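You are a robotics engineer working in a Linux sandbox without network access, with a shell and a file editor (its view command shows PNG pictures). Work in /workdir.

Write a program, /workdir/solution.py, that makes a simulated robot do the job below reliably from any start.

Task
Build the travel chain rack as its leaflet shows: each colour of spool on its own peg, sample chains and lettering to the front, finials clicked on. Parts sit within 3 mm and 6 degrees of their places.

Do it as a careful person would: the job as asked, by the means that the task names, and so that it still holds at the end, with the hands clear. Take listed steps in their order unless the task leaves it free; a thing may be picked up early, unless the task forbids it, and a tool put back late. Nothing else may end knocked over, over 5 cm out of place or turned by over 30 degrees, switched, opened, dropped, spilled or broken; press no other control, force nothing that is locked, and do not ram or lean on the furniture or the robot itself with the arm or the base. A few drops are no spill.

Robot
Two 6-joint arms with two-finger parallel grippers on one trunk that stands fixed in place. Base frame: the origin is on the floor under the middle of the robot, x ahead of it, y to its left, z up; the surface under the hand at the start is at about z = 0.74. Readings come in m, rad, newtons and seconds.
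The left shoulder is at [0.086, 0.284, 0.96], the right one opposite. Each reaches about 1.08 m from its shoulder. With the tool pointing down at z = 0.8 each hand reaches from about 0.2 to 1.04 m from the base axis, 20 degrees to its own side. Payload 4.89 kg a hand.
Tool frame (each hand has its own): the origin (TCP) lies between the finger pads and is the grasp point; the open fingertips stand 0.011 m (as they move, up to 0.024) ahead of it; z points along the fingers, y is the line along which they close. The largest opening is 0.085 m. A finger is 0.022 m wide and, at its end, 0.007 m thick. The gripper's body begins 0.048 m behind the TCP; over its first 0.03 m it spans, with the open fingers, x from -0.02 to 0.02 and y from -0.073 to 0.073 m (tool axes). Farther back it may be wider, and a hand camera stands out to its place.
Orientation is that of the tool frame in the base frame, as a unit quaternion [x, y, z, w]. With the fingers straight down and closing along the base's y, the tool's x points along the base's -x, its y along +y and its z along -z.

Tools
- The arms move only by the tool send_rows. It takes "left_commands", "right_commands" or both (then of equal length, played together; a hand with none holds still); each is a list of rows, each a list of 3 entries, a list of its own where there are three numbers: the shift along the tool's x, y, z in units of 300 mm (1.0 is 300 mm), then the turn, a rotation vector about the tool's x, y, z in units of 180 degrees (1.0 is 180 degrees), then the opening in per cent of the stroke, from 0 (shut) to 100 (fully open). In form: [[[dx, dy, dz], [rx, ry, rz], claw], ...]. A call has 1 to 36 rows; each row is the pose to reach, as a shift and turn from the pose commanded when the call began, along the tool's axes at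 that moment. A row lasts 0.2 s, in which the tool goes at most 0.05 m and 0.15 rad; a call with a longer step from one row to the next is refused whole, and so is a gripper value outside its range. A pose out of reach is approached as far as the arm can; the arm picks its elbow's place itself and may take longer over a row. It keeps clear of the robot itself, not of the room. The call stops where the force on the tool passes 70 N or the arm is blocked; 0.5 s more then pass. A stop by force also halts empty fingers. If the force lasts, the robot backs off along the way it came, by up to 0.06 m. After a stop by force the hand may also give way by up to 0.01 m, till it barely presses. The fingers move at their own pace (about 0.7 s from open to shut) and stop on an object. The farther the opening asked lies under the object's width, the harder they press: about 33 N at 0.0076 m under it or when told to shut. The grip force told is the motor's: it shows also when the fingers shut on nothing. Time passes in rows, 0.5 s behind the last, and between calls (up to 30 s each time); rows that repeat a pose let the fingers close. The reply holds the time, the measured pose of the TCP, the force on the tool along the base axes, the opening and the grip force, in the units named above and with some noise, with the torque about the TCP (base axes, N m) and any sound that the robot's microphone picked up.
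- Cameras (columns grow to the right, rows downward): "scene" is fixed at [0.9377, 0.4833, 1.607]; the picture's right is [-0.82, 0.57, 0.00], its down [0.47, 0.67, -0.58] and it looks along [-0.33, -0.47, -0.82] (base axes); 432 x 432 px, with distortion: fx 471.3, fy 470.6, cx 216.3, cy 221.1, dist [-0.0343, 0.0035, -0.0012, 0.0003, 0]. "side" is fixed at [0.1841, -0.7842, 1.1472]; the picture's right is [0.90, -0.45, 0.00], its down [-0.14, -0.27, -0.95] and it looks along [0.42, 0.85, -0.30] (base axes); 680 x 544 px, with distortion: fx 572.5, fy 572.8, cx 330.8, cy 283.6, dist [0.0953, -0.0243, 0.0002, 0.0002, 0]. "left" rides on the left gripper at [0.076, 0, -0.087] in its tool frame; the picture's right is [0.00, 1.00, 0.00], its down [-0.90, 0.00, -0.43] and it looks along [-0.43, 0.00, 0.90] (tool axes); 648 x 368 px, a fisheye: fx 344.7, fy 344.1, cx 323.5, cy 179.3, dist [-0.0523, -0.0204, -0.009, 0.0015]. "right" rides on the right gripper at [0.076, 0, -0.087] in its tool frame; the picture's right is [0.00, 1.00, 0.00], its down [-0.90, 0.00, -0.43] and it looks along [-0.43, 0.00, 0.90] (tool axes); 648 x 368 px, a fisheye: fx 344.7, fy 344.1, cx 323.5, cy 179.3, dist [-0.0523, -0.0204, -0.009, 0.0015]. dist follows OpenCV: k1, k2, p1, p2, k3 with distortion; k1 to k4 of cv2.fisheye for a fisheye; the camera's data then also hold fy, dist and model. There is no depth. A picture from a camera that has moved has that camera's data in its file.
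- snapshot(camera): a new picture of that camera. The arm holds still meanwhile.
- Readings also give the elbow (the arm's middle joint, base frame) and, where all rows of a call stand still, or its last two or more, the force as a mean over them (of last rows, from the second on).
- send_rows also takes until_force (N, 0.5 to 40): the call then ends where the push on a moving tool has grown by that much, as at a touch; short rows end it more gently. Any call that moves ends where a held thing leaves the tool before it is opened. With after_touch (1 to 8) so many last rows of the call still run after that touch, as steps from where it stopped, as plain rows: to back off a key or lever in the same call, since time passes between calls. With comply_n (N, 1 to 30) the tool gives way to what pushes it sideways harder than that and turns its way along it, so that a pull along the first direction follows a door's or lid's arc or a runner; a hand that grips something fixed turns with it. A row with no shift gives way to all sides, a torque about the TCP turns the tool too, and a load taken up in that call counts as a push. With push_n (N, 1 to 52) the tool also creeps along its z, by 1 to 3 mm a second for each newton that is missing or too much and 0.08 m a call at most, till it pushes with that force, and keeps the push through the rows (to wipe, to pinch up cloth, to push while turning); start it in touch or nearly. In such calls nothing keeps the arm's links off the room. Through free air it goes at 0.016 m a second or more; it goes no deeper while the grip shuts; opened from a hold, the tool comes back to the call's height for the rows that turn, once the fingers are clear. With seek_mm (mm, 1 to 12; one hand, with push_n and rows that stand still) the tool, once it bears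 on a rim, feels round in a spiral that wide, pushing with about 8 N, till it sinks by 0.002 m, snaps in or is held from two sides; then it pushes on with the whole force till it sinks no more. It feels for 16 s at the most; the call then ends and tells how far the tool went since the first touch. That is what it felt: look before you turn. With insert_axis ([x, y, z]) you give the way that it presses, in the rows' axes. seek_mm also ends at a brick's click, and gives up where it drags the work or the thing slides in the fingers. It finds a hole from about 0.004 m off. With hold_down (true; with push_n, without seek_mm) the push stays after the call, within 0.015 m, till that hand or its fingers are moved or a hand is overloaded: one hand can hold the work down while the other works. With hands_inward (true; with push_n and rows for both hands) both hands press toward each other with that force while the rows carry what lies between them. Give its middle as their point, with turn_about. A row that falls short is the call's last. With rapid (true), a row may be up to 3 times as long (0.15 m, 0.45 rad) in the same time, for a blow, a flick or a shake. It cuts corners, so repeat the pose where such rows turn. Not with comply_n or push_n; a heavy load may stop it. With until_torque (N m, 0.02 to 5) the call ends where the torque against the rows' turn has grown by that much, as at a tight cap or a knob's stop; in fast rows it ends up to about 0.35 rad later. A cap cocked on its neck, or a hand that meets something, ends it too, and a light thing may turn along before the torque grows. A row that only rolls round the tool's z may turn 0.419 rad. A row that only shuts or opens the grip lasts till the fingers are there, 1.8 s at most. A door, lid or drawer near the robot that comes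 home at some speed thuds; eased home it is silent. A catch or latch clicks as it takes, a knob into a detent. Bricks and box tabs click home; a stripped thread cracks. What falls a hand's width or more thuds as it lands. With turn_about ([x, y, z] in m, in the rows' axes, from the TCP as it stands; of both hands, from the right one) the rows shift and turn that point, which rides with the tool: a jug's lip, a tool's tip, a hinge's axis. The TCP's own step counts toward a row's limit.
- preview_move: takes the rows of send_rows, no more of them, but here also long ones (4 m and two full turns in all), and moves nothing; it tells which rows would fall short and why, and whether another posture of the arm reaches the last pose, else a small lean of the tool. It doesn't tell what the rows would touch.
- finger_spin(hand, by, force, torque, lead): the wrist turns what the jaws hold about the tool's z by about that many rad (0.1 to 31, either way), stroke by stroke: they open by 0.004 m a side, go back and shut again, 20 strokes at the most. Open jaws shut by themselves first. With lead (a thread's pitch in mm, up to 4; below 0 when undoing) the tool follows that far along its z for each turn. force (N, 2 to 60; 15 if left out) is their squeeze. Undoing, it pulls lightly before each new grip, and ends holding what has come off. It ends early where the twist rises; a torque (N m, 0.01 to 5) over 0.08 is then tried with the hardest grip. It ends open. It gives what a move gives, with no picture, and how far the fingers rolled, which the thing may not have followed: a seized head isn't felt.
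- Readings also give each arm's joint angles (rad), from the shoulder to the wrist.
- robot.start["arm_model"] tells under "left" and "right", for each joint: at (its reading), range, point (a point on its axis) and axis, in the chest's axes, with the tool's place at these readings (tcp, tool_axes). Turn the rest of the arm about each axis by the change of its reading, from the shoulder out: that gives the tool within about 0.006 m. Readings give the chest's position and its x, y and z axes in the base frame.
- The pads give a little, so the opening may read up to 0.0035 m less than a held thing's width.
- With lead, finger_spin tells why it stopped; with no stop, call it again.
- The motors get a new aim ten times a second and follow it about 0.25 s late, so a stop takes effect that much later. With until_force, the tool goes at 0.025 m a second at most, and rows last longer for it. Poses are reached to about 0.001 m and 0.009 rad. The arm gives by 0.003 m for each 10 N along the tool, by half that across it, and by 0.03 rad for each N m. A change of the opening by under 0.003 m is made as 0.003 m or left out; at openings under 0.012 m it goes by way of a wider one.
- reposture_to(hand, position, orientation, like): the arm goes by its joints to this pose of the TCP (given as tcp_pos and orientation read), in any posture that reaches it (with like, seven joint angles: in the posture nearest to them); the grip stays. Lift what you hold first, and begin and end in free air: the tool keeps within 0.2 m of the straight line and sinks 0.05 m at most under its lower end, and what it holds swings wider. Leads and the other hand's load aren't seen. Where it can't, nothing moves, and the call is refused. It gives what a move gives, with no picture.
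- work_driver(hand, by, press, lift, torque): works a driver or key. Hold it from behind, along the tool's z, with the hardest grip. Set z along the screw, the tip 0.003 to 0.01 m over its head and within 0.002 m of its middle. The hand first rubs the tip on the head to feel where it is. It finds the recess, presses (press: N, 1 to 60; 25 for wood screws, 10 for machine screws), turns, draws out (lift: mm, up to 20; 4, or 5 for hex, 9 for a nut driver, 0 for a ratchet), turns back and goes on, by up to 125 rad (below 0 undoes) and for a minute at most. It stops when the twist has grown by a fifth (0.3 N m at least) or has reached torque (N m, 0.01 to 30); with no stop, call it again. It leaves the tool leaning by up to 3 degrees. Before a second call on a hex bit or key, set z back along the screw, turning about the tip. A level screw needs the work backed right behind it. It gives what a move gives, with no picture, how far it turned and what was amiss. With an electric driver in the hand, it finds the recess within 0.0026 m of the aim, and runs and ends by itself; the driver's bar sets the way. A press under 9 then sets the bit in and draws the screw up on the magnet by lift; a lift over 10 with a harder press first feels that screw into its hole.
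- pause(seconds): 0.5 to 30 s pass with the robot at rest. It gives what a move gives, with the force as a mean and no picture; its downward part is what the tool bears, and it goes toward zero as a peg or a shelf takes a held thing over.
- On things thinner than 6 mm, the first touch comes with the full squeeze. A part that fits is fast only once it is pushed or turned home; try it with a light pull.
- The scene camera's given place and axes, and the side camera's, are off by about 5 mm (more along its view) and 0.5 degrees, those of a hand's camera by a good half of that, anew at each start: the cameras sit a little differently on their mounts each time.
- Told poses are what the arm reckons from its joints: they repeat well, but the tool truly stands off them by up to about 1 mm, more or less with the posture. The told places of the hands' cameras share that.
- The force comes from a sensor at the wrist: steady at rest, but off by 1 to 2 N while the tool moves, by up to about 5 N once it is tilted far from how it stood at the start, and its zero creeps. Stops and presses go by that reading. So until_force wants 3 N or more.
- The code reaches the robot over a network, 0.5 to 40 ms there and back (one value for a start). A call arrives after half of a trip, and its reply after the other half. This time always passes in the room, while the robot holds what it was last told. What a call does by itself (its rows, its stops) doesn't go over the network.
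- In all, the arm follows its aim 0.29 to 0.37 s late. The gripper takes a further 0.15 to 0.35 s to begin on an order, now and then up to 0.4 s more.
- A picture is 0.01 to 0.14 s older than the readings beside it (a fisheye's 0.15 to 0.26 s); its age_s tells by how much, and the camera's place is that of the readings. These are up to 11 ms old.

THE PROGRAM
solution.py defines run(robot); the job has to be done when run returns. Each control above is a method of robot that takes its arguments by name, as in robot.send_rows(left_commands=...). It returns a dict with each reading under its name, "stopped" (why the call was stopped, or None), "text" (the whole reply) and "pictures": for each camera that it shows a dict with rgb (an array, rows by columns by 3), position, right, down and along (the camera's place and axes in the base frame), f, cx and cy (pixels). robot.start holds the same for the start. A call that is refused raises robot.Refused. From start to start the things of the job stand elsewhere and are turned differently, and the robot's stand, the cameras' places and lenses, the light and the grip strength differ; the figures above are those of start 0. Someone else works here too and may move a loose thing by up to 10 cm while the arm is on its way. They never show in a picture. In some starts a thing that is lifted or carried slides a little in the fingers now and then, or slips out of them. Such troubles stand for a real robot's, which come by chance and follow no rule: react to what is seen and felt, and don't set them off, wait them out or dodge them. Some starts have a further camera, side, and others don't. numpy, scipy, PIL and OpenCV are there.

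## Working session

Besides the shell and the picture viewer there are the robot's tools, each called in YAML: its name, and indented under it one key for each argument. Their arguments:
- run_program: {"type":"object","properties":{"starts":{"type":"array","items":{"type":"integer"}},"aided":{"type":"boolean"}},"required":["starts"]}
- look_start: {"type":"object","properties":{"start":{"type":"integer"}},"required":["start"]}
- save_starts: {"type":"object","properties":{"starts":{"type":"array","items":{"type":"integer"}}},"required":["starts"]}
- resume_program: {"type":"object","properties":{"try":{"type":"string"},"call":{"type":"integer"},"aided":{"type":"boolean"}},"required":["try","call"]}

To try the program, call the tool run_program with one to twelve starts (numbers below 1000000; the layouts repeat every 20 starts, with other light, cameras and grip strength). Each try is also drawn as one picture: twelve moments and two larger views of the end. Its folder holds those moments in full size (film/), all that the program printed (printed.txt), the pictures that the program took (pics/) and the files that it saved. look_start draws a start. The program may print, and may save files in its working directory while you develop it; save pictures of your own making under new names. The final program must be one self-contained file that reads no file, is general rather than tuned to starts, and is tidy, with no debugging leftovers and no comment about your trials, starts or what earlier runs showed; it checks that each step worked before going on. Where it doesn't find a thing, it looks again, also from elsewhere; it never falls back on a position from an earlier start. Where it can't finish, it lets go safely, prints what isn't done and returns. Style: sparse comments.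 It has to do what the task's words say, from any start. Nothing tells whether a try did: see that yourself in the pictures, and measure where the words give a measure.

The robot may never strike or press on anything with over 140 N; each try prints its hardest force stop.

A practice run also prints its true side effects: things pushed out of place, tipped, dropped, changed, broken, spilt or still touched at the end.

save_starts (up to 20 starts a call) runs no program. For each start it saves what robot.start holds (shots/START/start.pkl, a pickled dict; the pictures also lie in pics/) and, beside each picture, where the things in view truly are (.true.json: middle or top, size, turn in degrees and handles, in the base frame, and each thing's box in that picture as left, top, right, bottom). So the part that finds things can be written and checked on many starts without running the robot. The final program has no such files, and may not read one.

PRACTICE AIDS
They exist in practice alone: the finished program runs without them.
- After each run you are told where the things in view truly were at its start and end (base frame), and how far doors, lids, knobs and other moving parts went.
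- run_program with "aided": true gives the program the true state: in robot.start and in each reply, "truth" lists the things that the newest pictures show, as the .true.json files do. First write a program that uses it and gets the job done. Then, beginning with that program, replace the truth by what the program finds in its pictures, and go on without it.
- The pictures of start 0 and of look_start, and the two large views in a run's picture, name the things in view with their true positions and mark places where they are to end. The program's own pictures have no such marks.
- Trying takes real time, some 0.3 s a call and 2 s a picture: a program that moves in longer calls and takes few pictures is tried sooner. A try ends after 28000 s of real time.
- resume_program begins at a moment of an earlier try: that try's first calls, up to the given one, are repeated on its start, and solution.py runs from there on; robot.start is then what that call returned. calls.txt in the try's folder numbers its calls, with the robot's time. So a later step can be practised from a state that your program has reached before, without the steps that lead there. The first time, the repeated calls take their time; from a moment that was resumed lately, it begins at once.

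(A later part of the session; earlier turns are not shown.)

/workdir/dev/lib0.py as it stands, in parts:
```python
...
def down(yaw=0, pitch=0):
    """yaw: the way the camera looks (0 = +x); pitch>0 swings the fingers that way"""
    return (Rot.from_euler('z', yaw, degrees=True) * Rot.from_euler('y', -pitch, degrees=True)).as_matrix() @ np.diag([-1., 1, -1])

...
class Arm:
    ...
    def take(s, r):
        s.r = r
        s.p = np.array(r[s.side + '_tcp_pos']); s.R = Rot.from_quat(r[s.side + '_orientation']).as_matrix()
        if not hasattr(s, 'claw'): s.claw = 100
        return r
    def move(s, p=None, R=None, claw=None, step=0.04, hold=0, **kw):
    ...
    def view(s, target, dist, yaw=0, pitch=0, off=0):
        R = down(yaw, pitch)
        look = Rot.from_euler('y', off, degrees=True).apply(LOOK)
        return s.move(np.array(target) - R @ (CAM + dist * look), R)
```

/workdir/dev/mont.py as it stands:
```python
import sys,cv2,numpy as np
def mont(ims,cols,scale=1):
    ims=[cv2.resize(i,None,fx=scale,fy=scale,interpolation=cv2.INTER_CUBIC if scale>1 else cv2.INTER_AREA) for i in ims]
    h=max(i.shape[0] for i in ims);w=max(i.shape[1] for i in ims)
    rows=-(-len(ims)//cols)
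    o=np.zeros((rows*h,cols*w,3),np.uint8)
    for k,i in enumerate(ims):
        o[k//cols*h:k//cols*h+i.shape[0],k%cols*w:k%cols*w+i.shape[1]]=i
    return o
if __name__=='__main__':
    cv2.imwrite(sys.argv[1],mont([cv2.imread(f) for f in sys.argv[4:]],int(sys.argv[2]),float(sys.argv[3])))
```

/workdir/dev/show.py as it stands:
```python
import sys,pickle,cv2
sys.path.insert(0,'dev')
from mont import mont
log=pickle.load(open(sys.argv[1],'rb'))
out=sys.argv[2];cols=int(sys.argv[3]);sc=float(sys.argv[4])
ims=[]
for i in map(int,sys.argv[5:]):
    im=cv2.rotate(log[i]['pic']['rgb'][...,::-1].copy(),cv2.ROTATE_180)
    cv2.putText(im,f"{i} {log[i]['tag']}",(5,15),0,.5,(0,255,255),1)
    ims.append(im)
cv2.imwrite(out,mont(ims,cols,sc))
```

View /workdir/v/a.png

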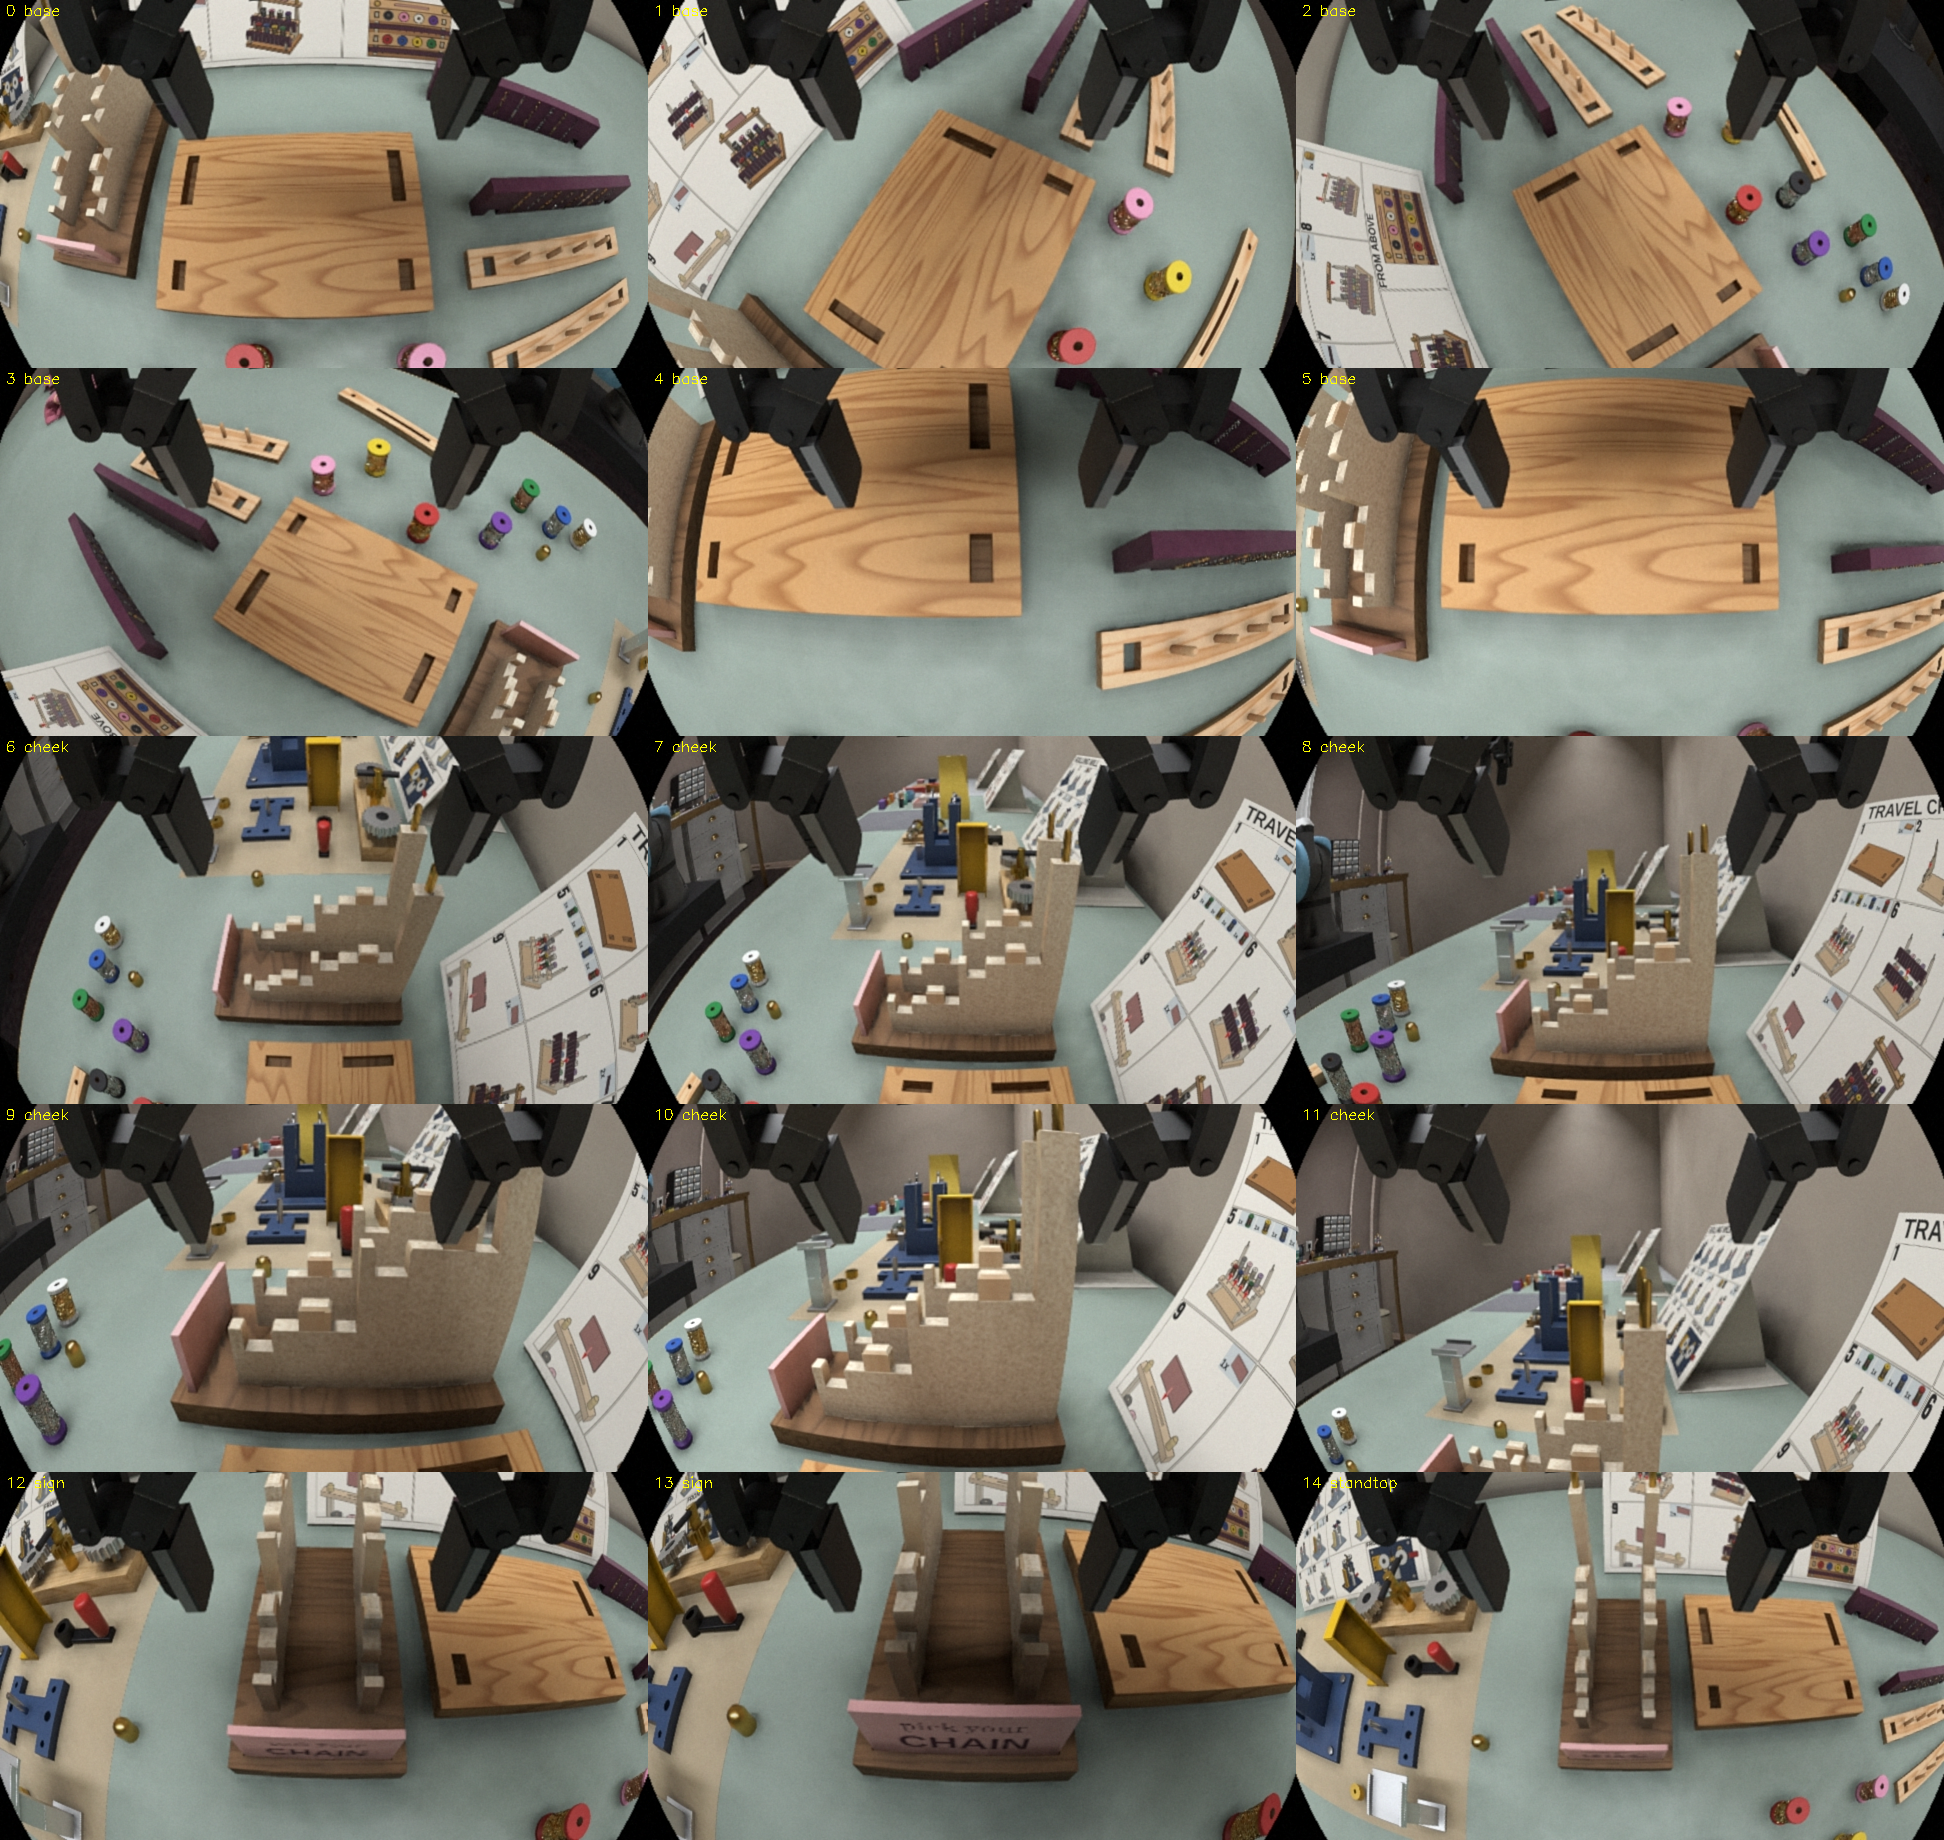

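View /workdir/v/b.png

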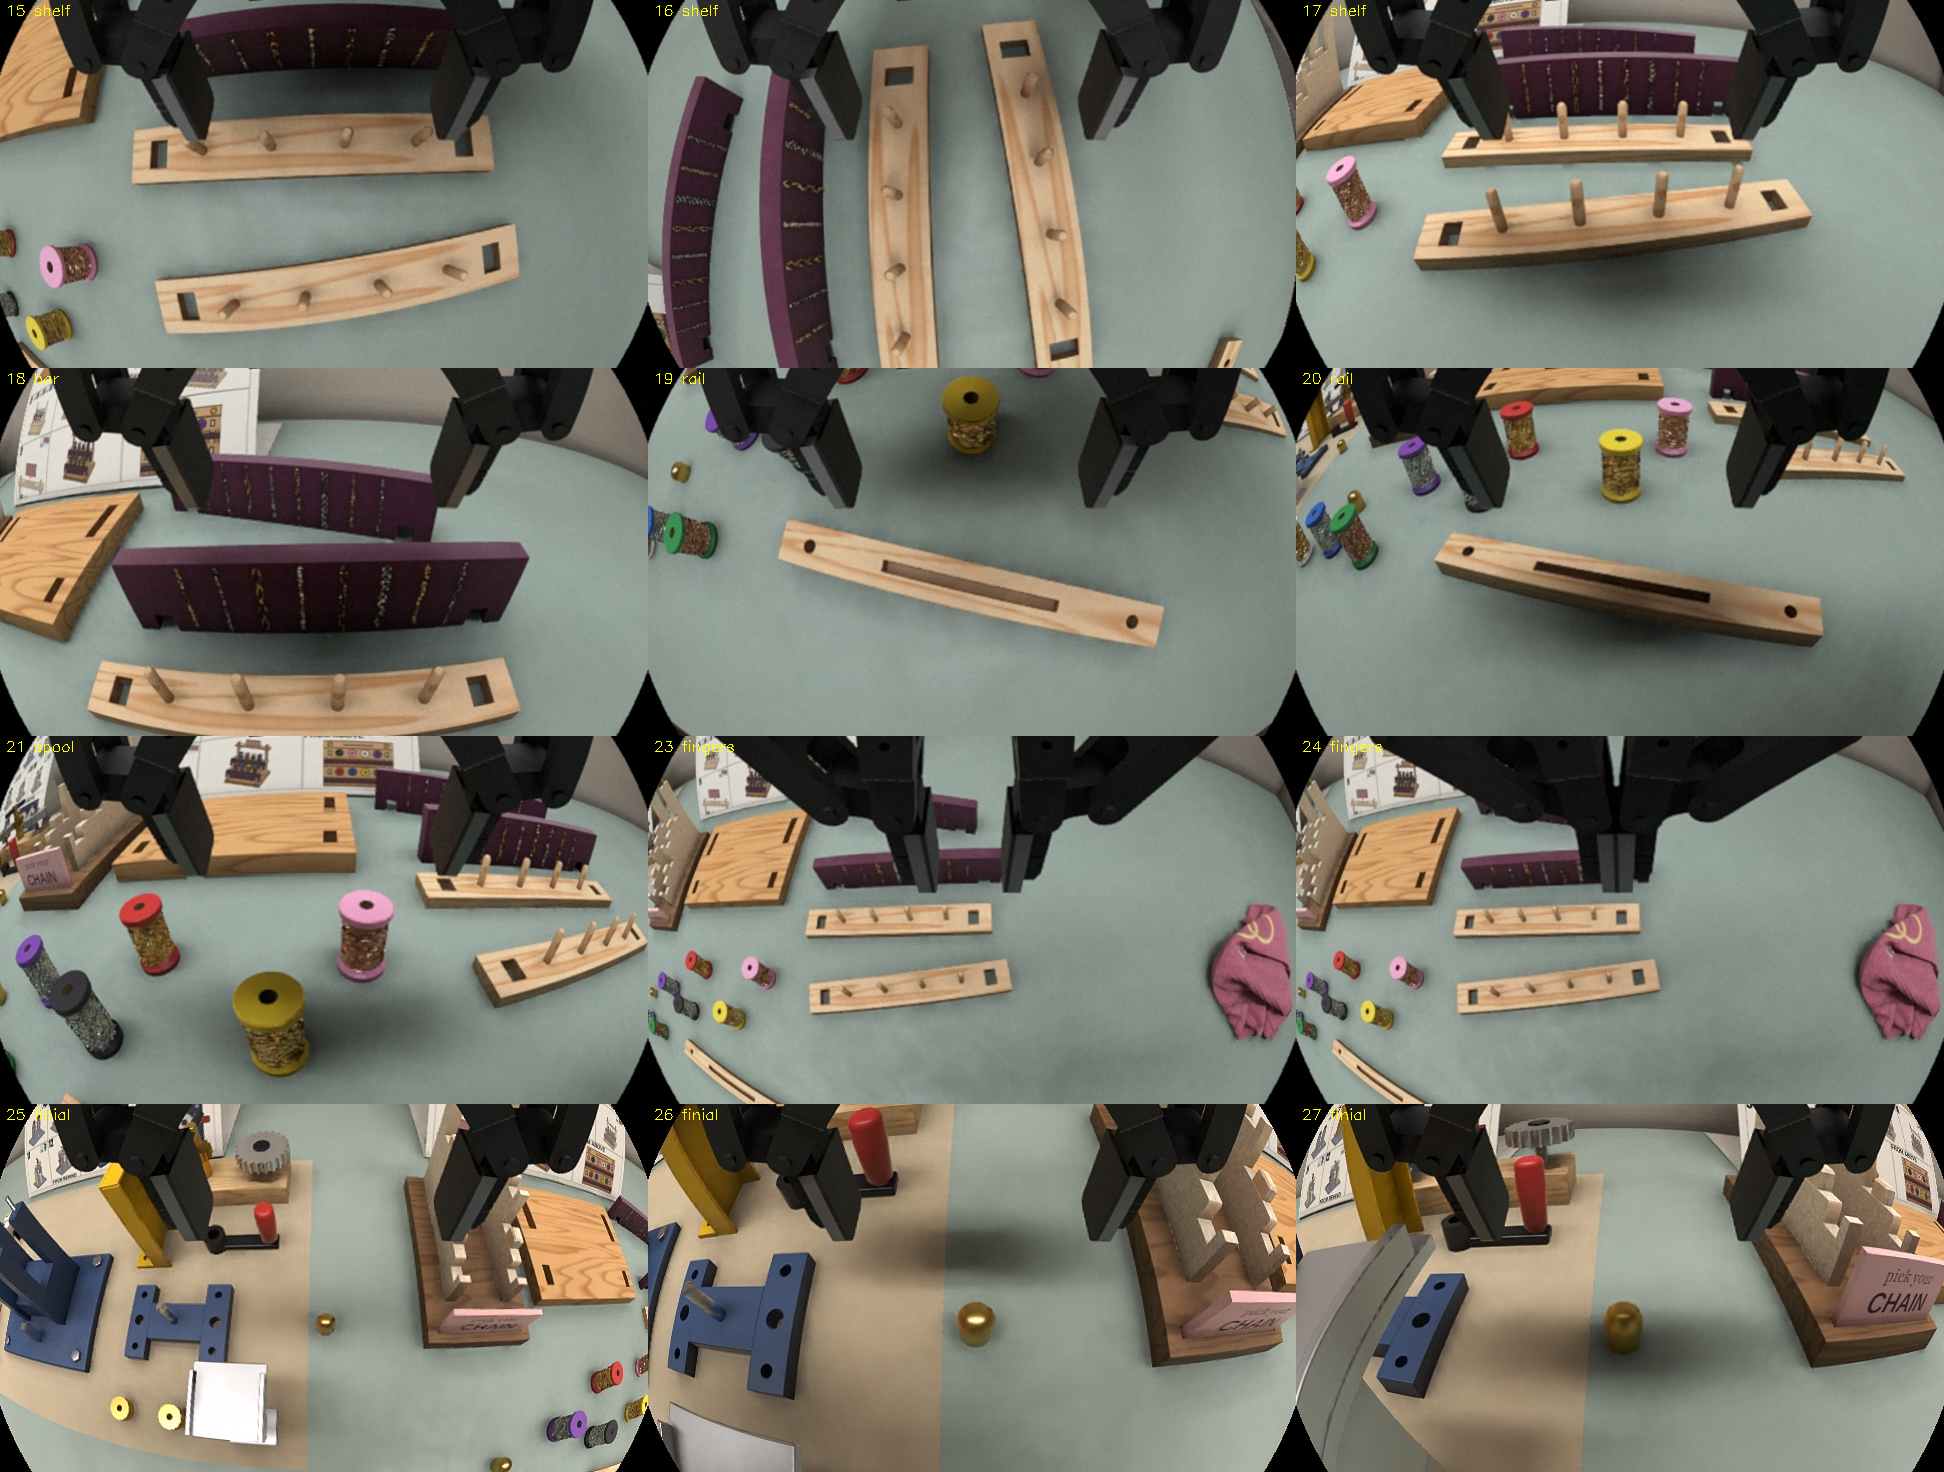

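```bash
cd /workdir && cat > dev/rect.py <<'E'
import sys,pickle,cv2
sys.path.insert(0,'dev')
from mont import mont
from lib0 import *
def rect(pic,o,ex,ey,xr,yr,ppm=5,grid=10,proj=project):
    xs=np.arange(xr[0],xr[1],1/ppm);ys=np.arange(yr[1],yr[0],-1/ppm)
    X,Y=np.meshgrid(xs,ys)
    P=np.array(o)+X[...,None]*1e-3*np.array(ex)+Y[...,None]*1e-3*np.array(ey)
    uv=proj(pic,P).astype(np.float32)
    im=cv2.remap(pic['rgb'][...,::-1].copy(),uv[...,0],uv[...,1],cv2.INTER_CUBIC)
    ov=im.copy()
    if grid:
        for x in range(int(np.ceil(xr[0]/grid)*grid),xr[1],grid):
            u=int(round((x-xr[0])*ppm));cv2.line(ov,(u,0),(u,9999),(255,0,0),1)
        for y in range(int(np.ceil(yr[0]/grid)*grid),yr[1],grid):
            v=int(round((yr[1]-y)*ppm));cv2.line(ov,(0,v),(9999,v),(255,0,0),1)
        im=cv2.addWeighted(im,.75,ov,.25,0)
        for x in range(int(np.ceil(xr[0]/grid)*grid),xr[1],grid):
            cv2.putText(im,str(x),(int((x-xr[0])*ppm)+1,12),0,.4,(0,0,255),1)
        for y in range(int(np.ceil(yr[0]/grid)*grid),yr[1],grid):
            cv2.putText(im,str(y),(1,int((yr[1]-y)*ppm)-1),0,.4,(0,0,255),1)
    return im
def ax(yaw):
    a=np.radians(yaw);return np.array([np.cos(a),np.sin(a),0]),np.array([-np.sin(a),np.cos(a),0])
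E
python3 - <<'E'
import sys; sys.path.insert(0,'dev')
from rect import *
log=pickle.load(open('runs/004_start0/log.pkl','rb'))
print(log[0]['truth'] if not isinstance(log[0]['truth'],list) else log[0]['truth'][:2]); print(log[0]['r'].keys())
for l in log[:8]+log[-2:]:
    p=l['pic'];Rc=np.array([p['right'],p['down'],p['along']]).T
    print(np.round(l['R'].T@(p['position']-l['p'])*1e3,2), np.round(Rot.from_matrix(l['R'].T@Rc).as_euler('ZXY',degrees=True),2))
ex,ey=ax(-91)
cv2.imwrite('v/a.png',mont([rect(log[i]['pic'],np.array([.737,.214,.746])+ex*.005,ey,[0,0,1],(-110,95),(-10,215),4.7) for i in (8,10)],2))
E
```

```text
[{'name': 'travel rack base', 'centre': [0.679, 0.048, 0.75], 'size': [0.22, 0.16, 0.021], 'yaw': -89.0, 'tilt': 0, 'foot_top_z': [0.74, 0.761]}, {'name': 'stepped plywood cheek', 'centre': [0.738, 0.274, 0.849], 'size': [0.01, 0.152, 0.206], 'yaw': -91.0, 'tilt': 0, 'foot_top_z': [0.746, 0.952]}]
dict_keys(['stopped', 'text', 'clock', 'left_tcp_pos', 'left_orientation', 'left_wrist_force', 'left_mean force', 'left_moment', 'left_gripper_width', 'left_grip_force', 'left_joint angles', 'left_elbow', 'right_tcp_pos', 'right_orientation', 'right_wrist_force', 'right_mean force', 'right_moment', 'right_gripper_width', 'right_grip_force', 'right_joint angles', 'right_elbow', "right joints allow a turn about the tool's z of", 'chest position', 'chest axes', 'truth'])
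[ 76.4   0.1 -85. ] [ 8.990e+01 -2.555e+01  2.000e-02]
[ 7.708e+01 -2.000e-02 -8.504e+01] [ 90.06 -25.57   0.13]
[ 76.69  -0.26 -85.02] [ 8.998e+01 -2.555e+01  5.000e-02]
[ 76.88  -0.55 -84.79] [ 8.995e+01 -2.557e+01 -6.000e-02]
[ 75.91   0.35 -85.41] [ 8.987e+01 -2.550e+01 -3.000e-02]
[ 75.83   0.61 -85.07] [ 8.994e+01 -2.554e+01  1.000e-02]
[ 75.9    0.3  -85.11] [ 8.989e+01 -2.546e+01 -7.000e-02]
[ 7.679e+01 -7.000e-02 -8.526e+01] [ 8.988e+01 -2.545e+01  1.000e-02]
[ 75.2    0.95 -85.7 ] [ 8.997e+01 -2.550e+01 -4.000e-02]
[ 75.76   0.61 -85.39] [ 89.9  -25.47   0.11]
```

View /workdir/v/a.png

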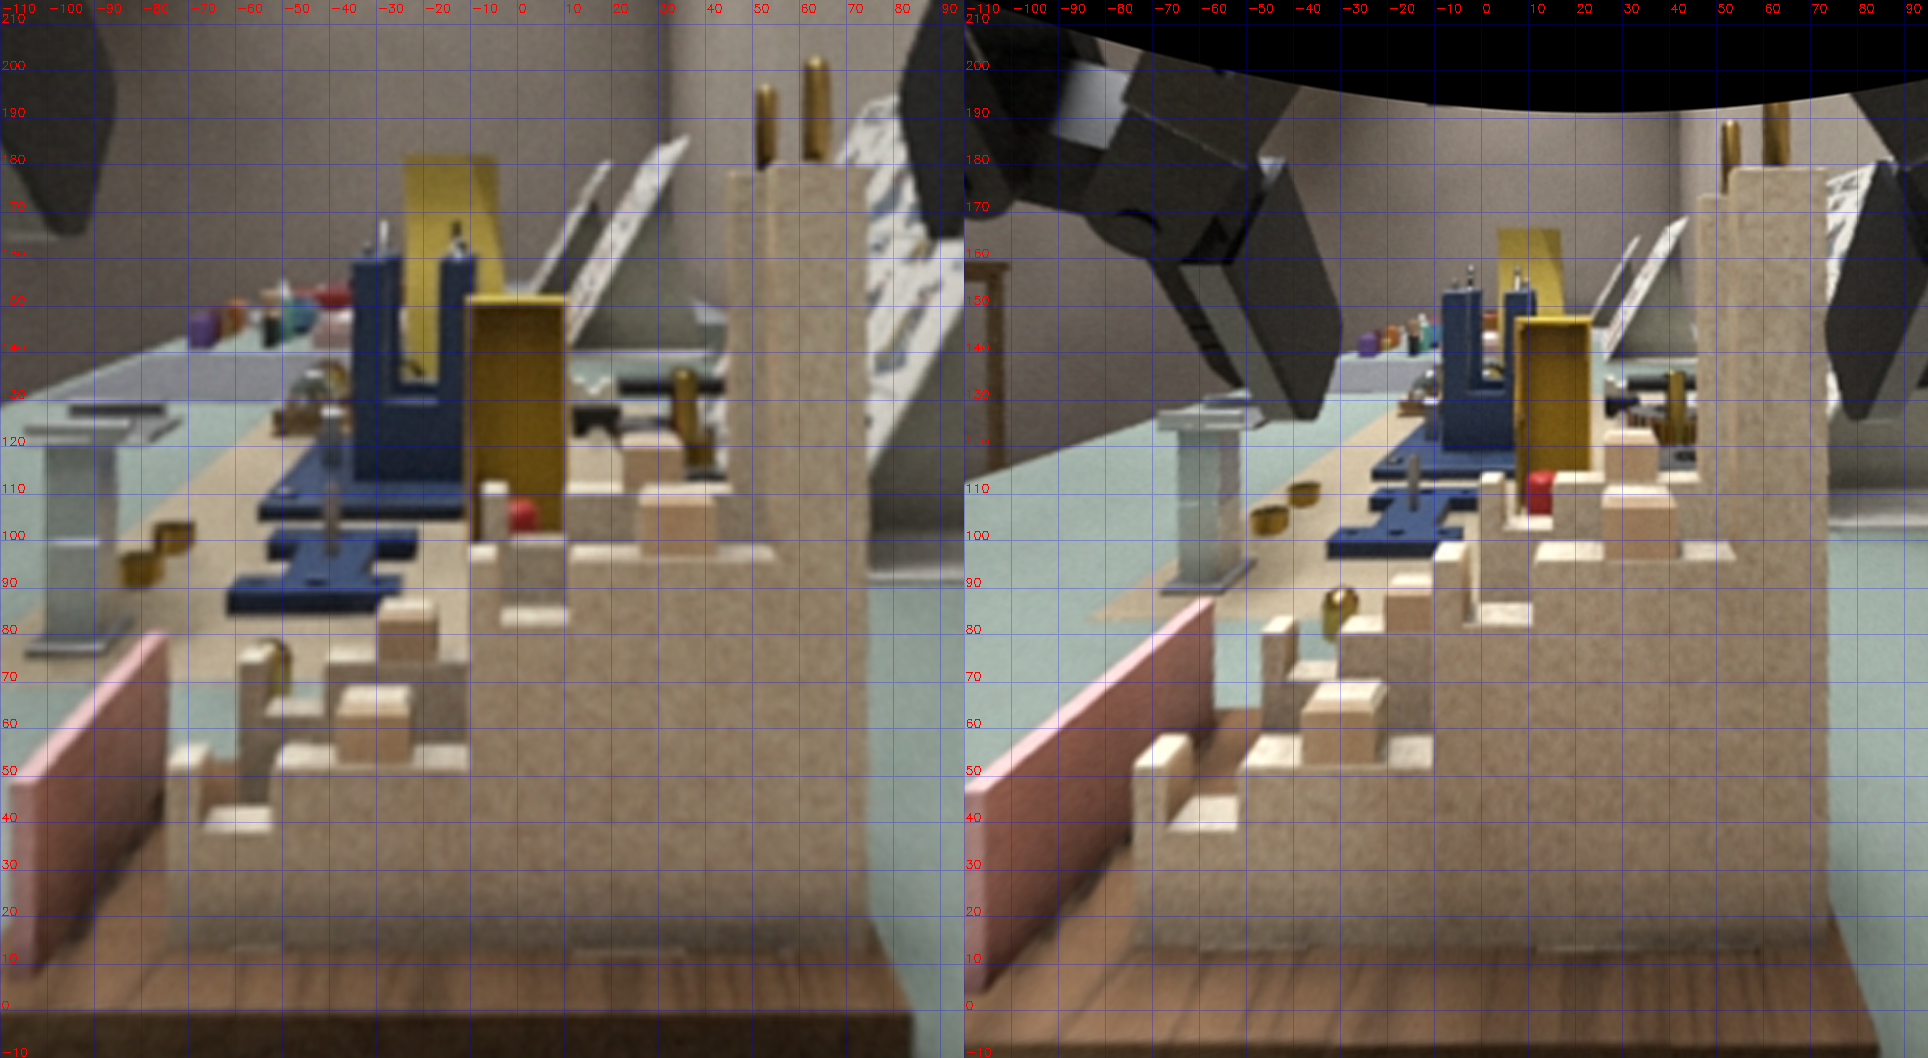

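```bash
cd /workdir && python3 - <<'E'
import sys; sys.path.insert(0,'dev')
from rect import *
log=pickle.load(open('runs/004_start0/log.pkl','rb'))
ex,ey=ax(-89)
a=rect(log[0]['pic'],[.679,.048,.7605],ex,ey,(-120,120),(-90,90),4)
ex,ey=ax(-88)
b=rect(log[15]['pic'],[.639,-.212,.750],ex,ey,(-120,120),(-30,30),4)
c=rect(log[17]['pic'],[.639,-.212,.740],ex,[0,0,1],(-120,120),(-15,45),4)
d=rect(log[18]['pic'],np.array([.697,-.224,.740])-ey*.007,ex,[0,0,1],(-120,120),(-10,70),4)
ex,ey=ax(-103)
e=rect(log[19]['pic'],[.418,-.009,.754],ex,ey,(-120,120),(-20,20),4)
ex,ey=ax(-91)
f=rect(log[12]['pic'],[.7375,.244,.76],ex,ey,(-60,60),(-125,-25),4)
g=rect(log[13]['pic'],np.array([.7375,.244,.74])-ey*.0985,ex,[0,0,1],(-60,60),(-20,80),4)
ex,ey=ax(-90)
h=rect(log[21]['pic'],np.array([.563,-.051,.74]),ex,[0,0,1],(-20,20),(-15,55),8)
i=rect(log[27]['pic'],np.array([.647,.392,.74]),ex,[0,0,1],(-20,20),(-15,55),8)
j=rect(log[21]['pic'],np.array([.505,-.01,.783]),ex,ey,(-20,20),(-35,35),8)
A=np.vstack([a,np.hstack([f,g])]);B=np.vstack([b,c,d,e,np.hstack([h,i,j])])
cv2.imwrite('v/a.png',mont([A,B],2))
E
```

```text
(no output)
```

View /workdir/v/a.png

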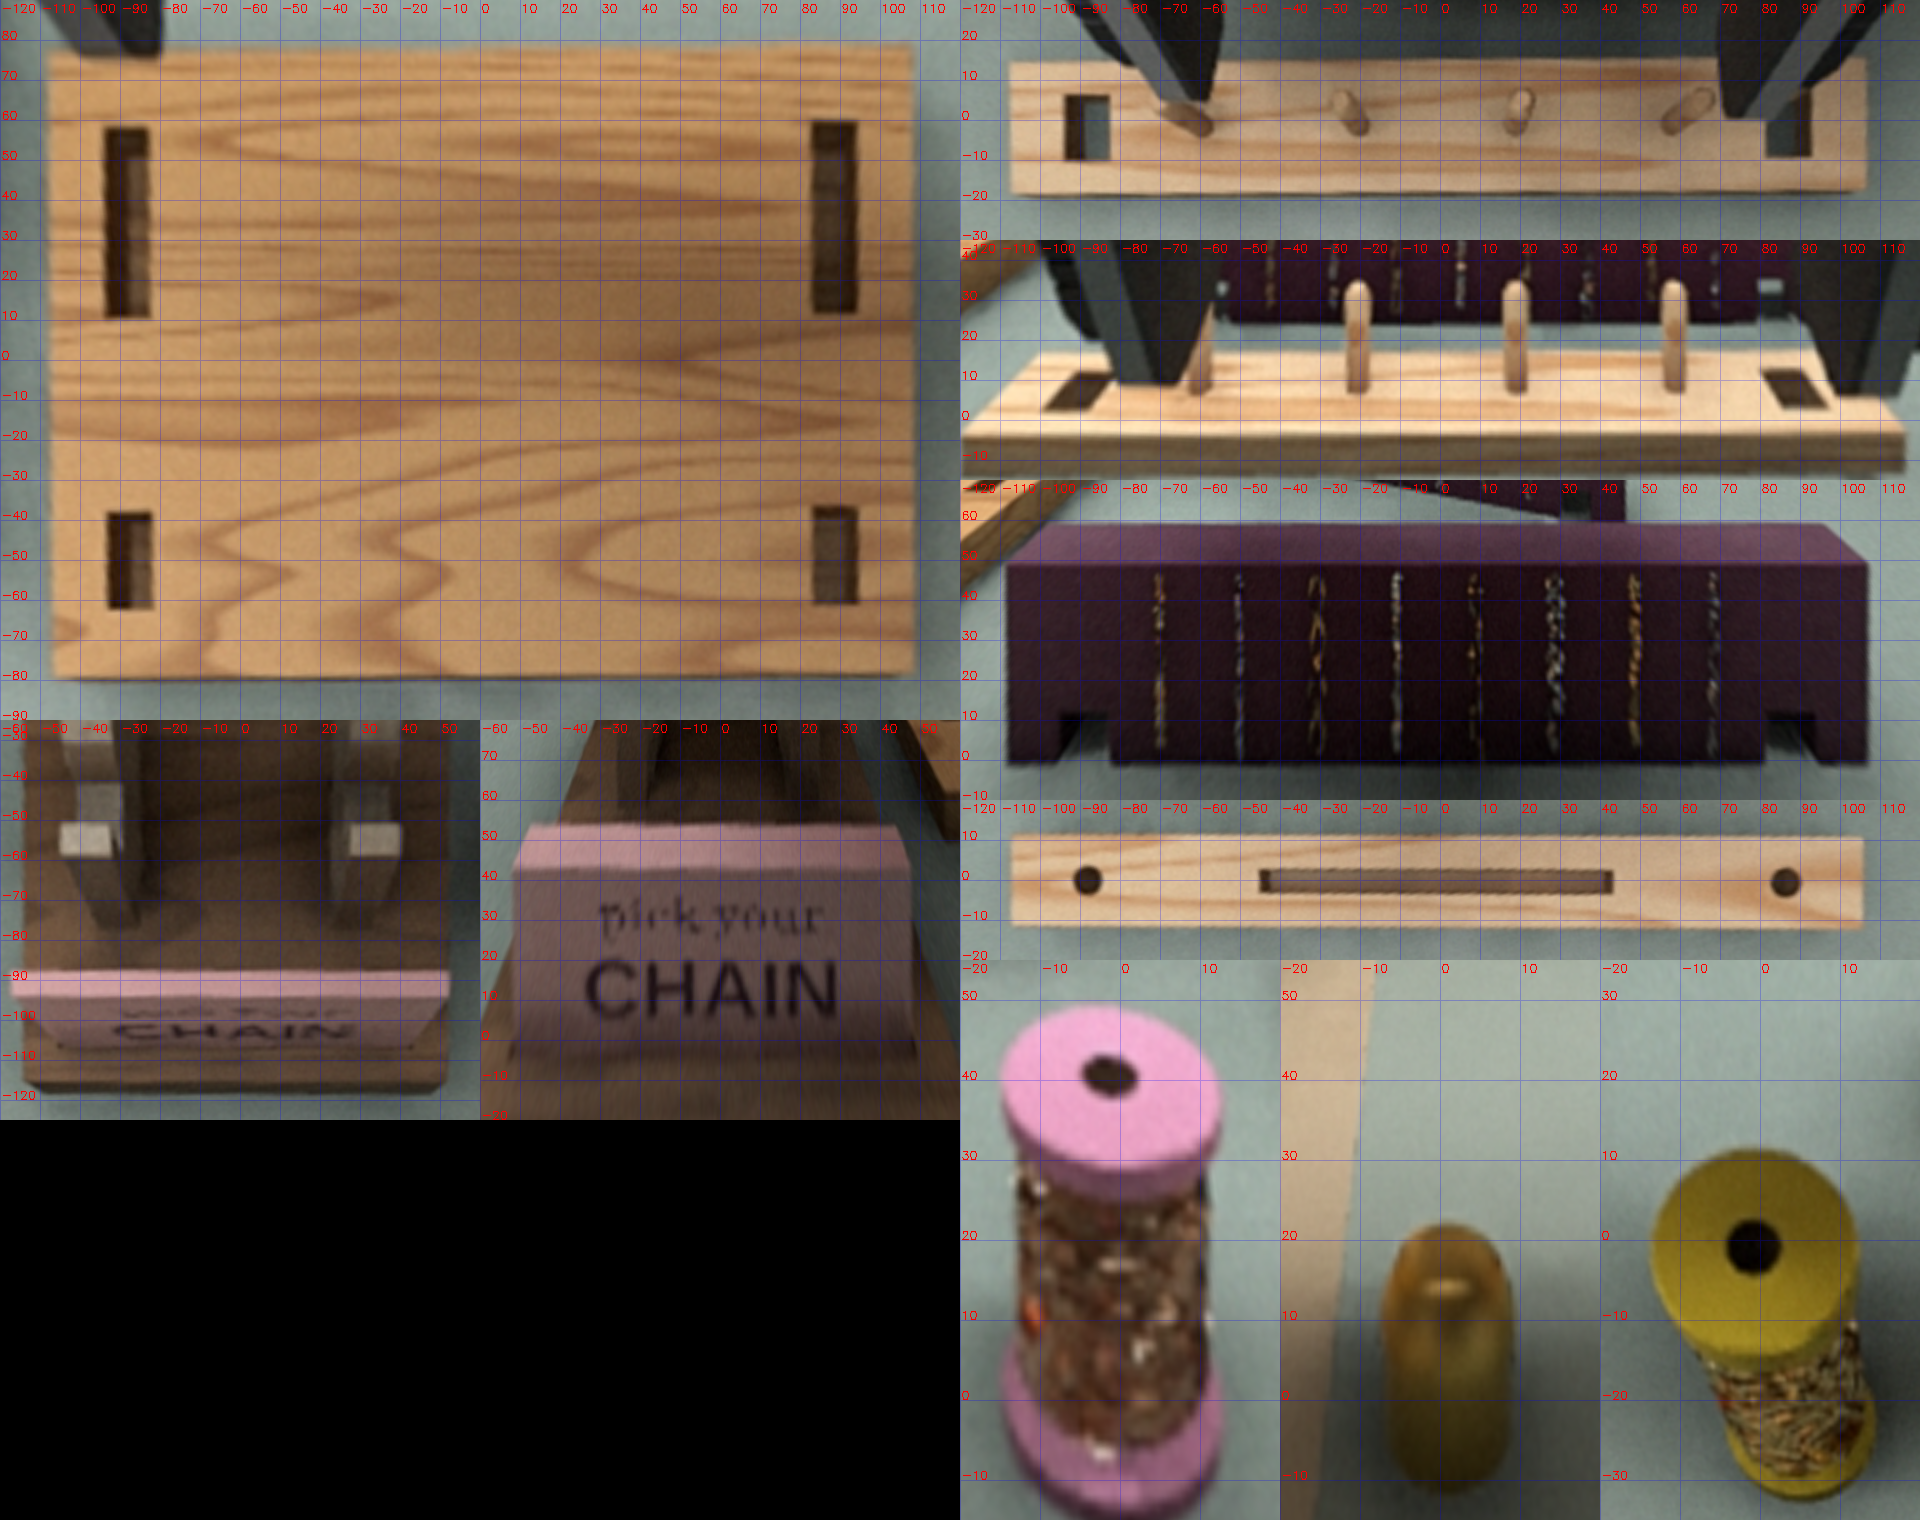

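```bash
cd /workdir && cat dev/lib0.py > solution.py && cat >> solution.py <<'E'

def run(robot):
    L, R = Arm(robot, 'left'), Arm(robot, 'right')
    log=[]; t0=time.time()
    def snap(A,tag):
        rr=A.move(hold=1)
        r = robot.snapshot(camera=A.side)
        p=r['pictures'][A.side]
        log.append(dict(tag=tag,pic=p,p=A.p,R=A.R,side=A.side,r={k:v for k,v in A.r.items() if k!='pictures'},truth=r.get('truth')))
    np.set_printoptions(precision=2,suppress=True)
    R.move([0.5,-0.2,1.0],down(0)); p0=R.p.copy(); R0=R.R.copy(); c=np.zeros(3)
    for d in ([0,0,0],[0,0,0],[.3,0,0],[.3,0,0],[.3,0,0],[-.3,0,0],[-.3,0,0],[-.3,0,0],[0,.3,0],[0,.3,0],[0,-.3,0],[0,-.3,0],[0,0,30],[0,0,0],[0,0,-30],[0,30,0],[0,-30,0],[30,0,0],[-30,0,0],[0,0,0]):
        c+=d; R.take(robot.send_rows(right_commands=[[list(np.array(d)/300),[0,0,0],100]]))
        print(c, R0.T@(R.p-p0)*1e3, np.degrees(Rot.from_matrix(R0.T@R.R).as_rotvec()),round(time.time()-t0,1))
    for k in range(3):
        p=robot.snapshot(camera='right')['pictures']['right']; print(R.R.T@(p['position']-R.p)*1e3,round(time.time()-t0,1))
    print(robot.preview_move(right_commands=[[[-2,0,0],[0,0,0],100]]))
    L.move([0.45,0.2,0.95],down(0),claw=20)
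    R.view([0.45,0.2,1.01],0.25,90,62,8); snap(R,'gr_side')
    L.move([0.45,0.2,0.95],down(90)); snap(R,'gr_cam')
    L.move([0.45,0.2,0.95],down(0));L.move([0.45,0.13,1.0],down(-90)); snap(R,'gr_back')
    L.move(claw=50,hold=4); snap(R,'gr_back')
    L.move([0.6,0.25,1.0],down(0),claw=35)
    L.move([0.747,0.214,0.98],down(-1)); L.move([0.747,0.214,0.9],down(-1)); snap(L,'pre')
    T=[t for t in log[-1]['truth'] if 'cheek' in t['name']]; print(T)
    L.move([0.747,0.214,0.832],down(-1),until_force=8); snap(L,'at')
    r=L.move(claw=0); print(r['text']); snap(L,'held')
    r=L.move(L.p+[0,0,0.03],step=0.005,hold=2); print(r['left_mean force'],r['left_moment'])
    L.move(L.p+[0,0,0.12]); L.move([0.45,0.2,1.0],down(0)); snap(L,'air'); snap(R,'cheek')
    L.move([0.45,0.12,1.06],down(0)); snap(R,'cheek')
    L.move([0.45,0.16,1.07],down(70)); snap(R,'cheek')
    pickle.dump(log,open('log.pkl','wb')); print(time.time()-t0)
E
```

```text
(no output)
```

run_program:
  starts: [0]
  aided: true

```text
start 0: the program ran to its end; ended at 69 s after 63 calls; force stops 0; side effects: rack cheek1 is still touched; picture: runs/005_start0/film.png
truly, at the start (base frame, m): travel rack base middle [0.679, 0.048, 0.75], turned -89.0 degrees; stepped plywood cheek middle [0.738, 0.274, 0.849], turned -91.0 degrees; stepped plywood cheek middle [0.737, 0.214, 0.849], turned -91.0 degrees; peg shelf middle [0.56, -0.231, 0.758], turned -81.0 degrees; velvet sample bar middle [0.697, -0.224, 0.766], turned -88.0 degrees; peg shelf middle [0.639, -0.212, 0.758], turned -88.0 degrees; velvet sample bar middle [0.801, -0.198, 0.766], turned -103.0 degrees; red painted spool middle [0.564, 0.073, 0.762], turned 104.0 degrees; blue painted spool middle [0.456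, 0.239, 0.762], turned -38.0 degrees; yellow painted spool middle [0.505, -0.01, 0.762], turned 97.0 degrees; green painted spool middle [0.446, 0.183, 0.762], turned 64.0 degrees; black painted spool middle [0.499, 0.091, 0.762], turned 109.0 degrees; pink painted spool middle [0.563, -0.051, 0.762], turned 78.0 degrees; white painted spool middle [0.446, 0.29, 0.762], turned 106.0 degrees; purple painted spool middle [0.525, 0.154, 0.762], turned 102.0 degrees; grooved top rail middle [0.418, -0.009, 0.747], turned -103.0 degrees
truly, at the end (base frame, m): travel rack base middle [0.679, 0.048, 0.75], turned -89.0 degrees; stepped plywood cheek middle [0.738, 0.274, 0.849], turned -91.0 degrees; stepped plywood cheek middle [0.447, 0.151, 1.073], turned -20.0 degrees; peg shelf middle [0.56, -0.231, 0.758], turned -81.0 degrees; velvet sample bar middle [0.697, -0.224, 0.766], turned -88.0 degrees; peg shelf middle [0.639, -0.212, 0.758], turned -88.0 degrees; velvet sample bar middle [0.801, -0.198, 0.766], turned -103.0 degrees; red painted spool middle [0.564, 0.073, 0.762], turned 104.0 degrees; blue painted spool middle [0.456, 0.239, 0.762], turned -38.0 degrees; yellow painted spool middle [0.505, -0.01, 0.762], turned 97.0 degrees; green painted spool middle [0.446, 0.183, 0.762], turned 64.0 degrees; black painted spool middle [0.499, 0.091, 0.762], turned 109.0 degrees; pink painted spool middle [0.563, -0.051, 0.762], turned 78.0 degrees; white painted spool middle [0.446, 0.29, 0.762], turned 106.0 degrees; purple painted spool middle [0.525, 0.154, 0.762], turned 102.0 degrees; grooved top rail middle [0.418, -0.009, 0.747], turned -103.0 degrees
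[0.74, 0.783]}, {'name': 'yellow painted spool', 'centre': [0.505, -0.01, 0.762], 'size': [0.027, 0.027, 0.043], 'yaw': 97.0, 'tilt': 0, 'foot_top_z': [0.74, 0.783]}, {'name': 'green painted spool', 'centre': [0.446, 0.183, 0.762], 'size': [0.027, 0.027, 0.043], 'yaw': 64.0, 'tilt': 0, 'foot_top_z': [0.74, 0.783]}, {'name': 'black painted spool', 'centre': [0.499, 0.091, 0.762], 'size': [0.027, 0.027, 0.043], 'yaw': 109.0, 'tilt': 0, 'foot_top_z': [0.74, 0.783]}, {'name': 'pink painted spool', 'centre': [0.563, -0.051, 0.762], 'size': [0.027, 0.027, 0.043], 'yaw': 78.0, 'tilt': 0, 'foot_top_z': [0.74, 0.783]}, {'name': 'white painted spool', 'centre': [0.446, 0.29, 0.762], 'size': [0.027, 0.027, 0.043], 'yaw': 106.0, 'tilt': 0, 'foot_top_z': [0.74, 0.783]}, {'name': 'purple painted spool', 'centre': [0.525, 0.154, 0.762], 'size': [0.027, 0.027, 0.043], 'yaw': 102.0, 'tilt': 0, 'foot_top_z': [0.74, 0.783]}, {'name': 'grooved top rail', 'centre': [0.418, -0.009, 0.747], 'size': [0.22, 0.024, 0.014], 'yaw': -103.0, 'tilt': 0, 'foot_top_z': [0.74, 0.754]}], 'pictures': {}}
[{'name': 'stepped plywood cheek', 'centre': [0.738, 0.274, 0.849], 'size': [0.01, 0.152, 0.206], 'yaw': -91.0, 'tilt': 0, 'foot_top_z': [0.746, 0.952]}, {'name': 'stepped plywood cheek', 'centre': [0.737, 0.214, 0.849], 'size': [0.01, 0.152, 0.206], 'yaw': -91.0, 'tilt': 0, 'foot_top_z': [0.746, 0.952]}]
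STOPPED stopped in row 2 (left hand): the force on the tool changed by as much as was asked; the commanded pose now lies on the row's line, as far along as the tool got
clock: 53.9
left_tcp_pos: [0.747, 0.214, 0.8453]
left_orientation: [0.011, 1.0, -0.001, 0.002]
left_wrist_force: [-0.3, 0.2, 0.0]
left_mean force: [-0.32, 0.02, 0.72]
left_moment: [-0.03, -0.05, 0.0]
left_gripper_width: 0.0105
left_grip_force: 32.7
left_joint angles: [0.103, 0.682, 0.0, 1.433, 2.119, 1.569, 0.08]
left_elbow: [0.326, 0.3859, 1.29]
right_tcp_pos: [0.449, 0.0667, 1.0821]
right_orientation: [0.607, -0.605, -0.364, -0.365]
right_wrist_force: [-2.3, -1.1, -2.1]
right_mean force: [-2.25, -0.88, -1.85]
right_moment: [0.35, -0.23, -0.33]
right_gripper_width: 0.0853
right_grip_force: 0.0
right_joint angles: [0.326, 0.138, 0.0, 2.082, 2.759, 0.579, -0.951]
right_elbow: [0.1129, -0.3951, 1.3809]
left joints allow a turn about the tool's z of: [3.142, -2.967]
chest position: [0.0001, 0.0001, 0.9601]
chest axes: [[1.0, 0.0, 0.0], [0.0, 1.0, 0.0], [0.0, 0.0, 1.0]]
[0.27, 0.18, -1.13] [-0.03, 0.02, -0.03]
74.53690075874329
```

```bash
cd /workdir; head -24 runs/005_start0/printed.txt | cut -c1-900; python3 dev/show.py runs/005_start0/log.pkl v/a.png 3 1 {0..10}
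```

```text
[0. 0. 0.] [-0.3  0.4  0.3] [0.   0.23 0.  ] 1.4
[0. 0. 0.] [-0.3  0.3  0.3] [0.   0.23 0.  ] 1.9
[0.3 0.  0. ] [-0.3  0.4  0.3] [0.   0.23 0.  ] 2.4
[0.6 0.  0. ] [-0.3  0.3  0.3] [0.   0.23 0.  ] 3.0
[0.9 0.  0. ] [0.7 0.9 0.1] [0.   0.23 0.  ] 4.1
[0.6 0.  0. ] [0.7 0.8 0.1] [0.   0.23 0.  ] 4.6
[0.3 0.  0. ] [-0.1  0.2  0.2] [0.   0.23 0.  ] 5.1
[-0.  0.  0.] [-0.1  0.3  0.2] [0.   0.23 0.  ] 5.6
[-0.   0.3  0. ] [-0.1  0.3  0.2] [0.   0.23 0.  ] 6.1
[-0.   0.6  0. ] [-0.6  1.1  0.3] [0.   0.23 0.  ] 6.6
[-0.   0.3  0. ] [-0.6  1.1  0.3] [0.   0.23 0.  ] 7.8
[-0.  0.  0.] [0.  0.3 0.1] [0.   0.23 0.  ] 8.3
[-0.  0. 30.] [-0.18  0.5  29.9 ] [0.   0.23 0.  ] 8.9
[-0.  0. 30.] [ 0.02  0.4  29.9 ] [0.   0.23 0.  ] 9.4
[-0.  0.  0.] [-0.1  0.4 -0.6] [0.   0.11 0.  ] 9.9
[-0. 30.  0.] [ 0.  30.7  0. ] [ 0.11  0.23 -0.  ] 10.5
[-0.  0.  0.] [0.  0.6 0. ] [-0.11  0.11  0.  ] 11.7
[30.  0.  0.] [30.3   0.1  -0.12] [0.   0.11 0.  ] 12.3
[0. 0. 0.] [-0.9  0.5 -0.1] [0.   0.34 0.  ] 12.9
[0. 0. 0.] [-0.8  0.4  0.1] [0.   0.23 0.  ] 13.3
[ 76.6   0.7 -85.1] 14.9
[ 76.6   0.7 -85.1] 16.0
[ 76.6   0.7 -85.1] 17.2
{'stopped': None, 'text': 'right hand would fall short: row 1 (row 1: joint 3 at its end (1 is at the shoulder); short by 0.19 m and 0.0 rad; no clear posture reaches the last pose from here)', 'right hand would fall short': 'row 1 (row 1: joint 3 at its end (1 is at the shoulder); short by 0.19 m and 0.0 rad; no clear posture reaches the last pose from here)', 'truth': [{'name': 'travel rack base', 'centre': [0.679, 0.048, 0.75], 'size': [0.22, 0.16, 0.021], 'yaw': -89.0, 'tilt': 0, 'foot_top_z': [0.74, 0.761]}, {'name': 'stepped plywood cheek', 'centre': [0.738, 0.274, 0.849], 'size': [0.01, 0.152, 0.206], 'yaw': -91.0, 'tilt': 0, 'foot_top_z': [0.746, 0.952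]}, {'name': 'stepped plywood cheek', 'centre': [0.737, 0.214, 0.849], 'size': [0.01, 0.152, 0.206], 'yaw': -91.0, 'tilt': 0, 'foot_top_z': [0.746, 0.952]}, {'name': 'peg shelf', 'centre': [0.56, -0.231, 0.758], 'size': [0.22, 0.034
```

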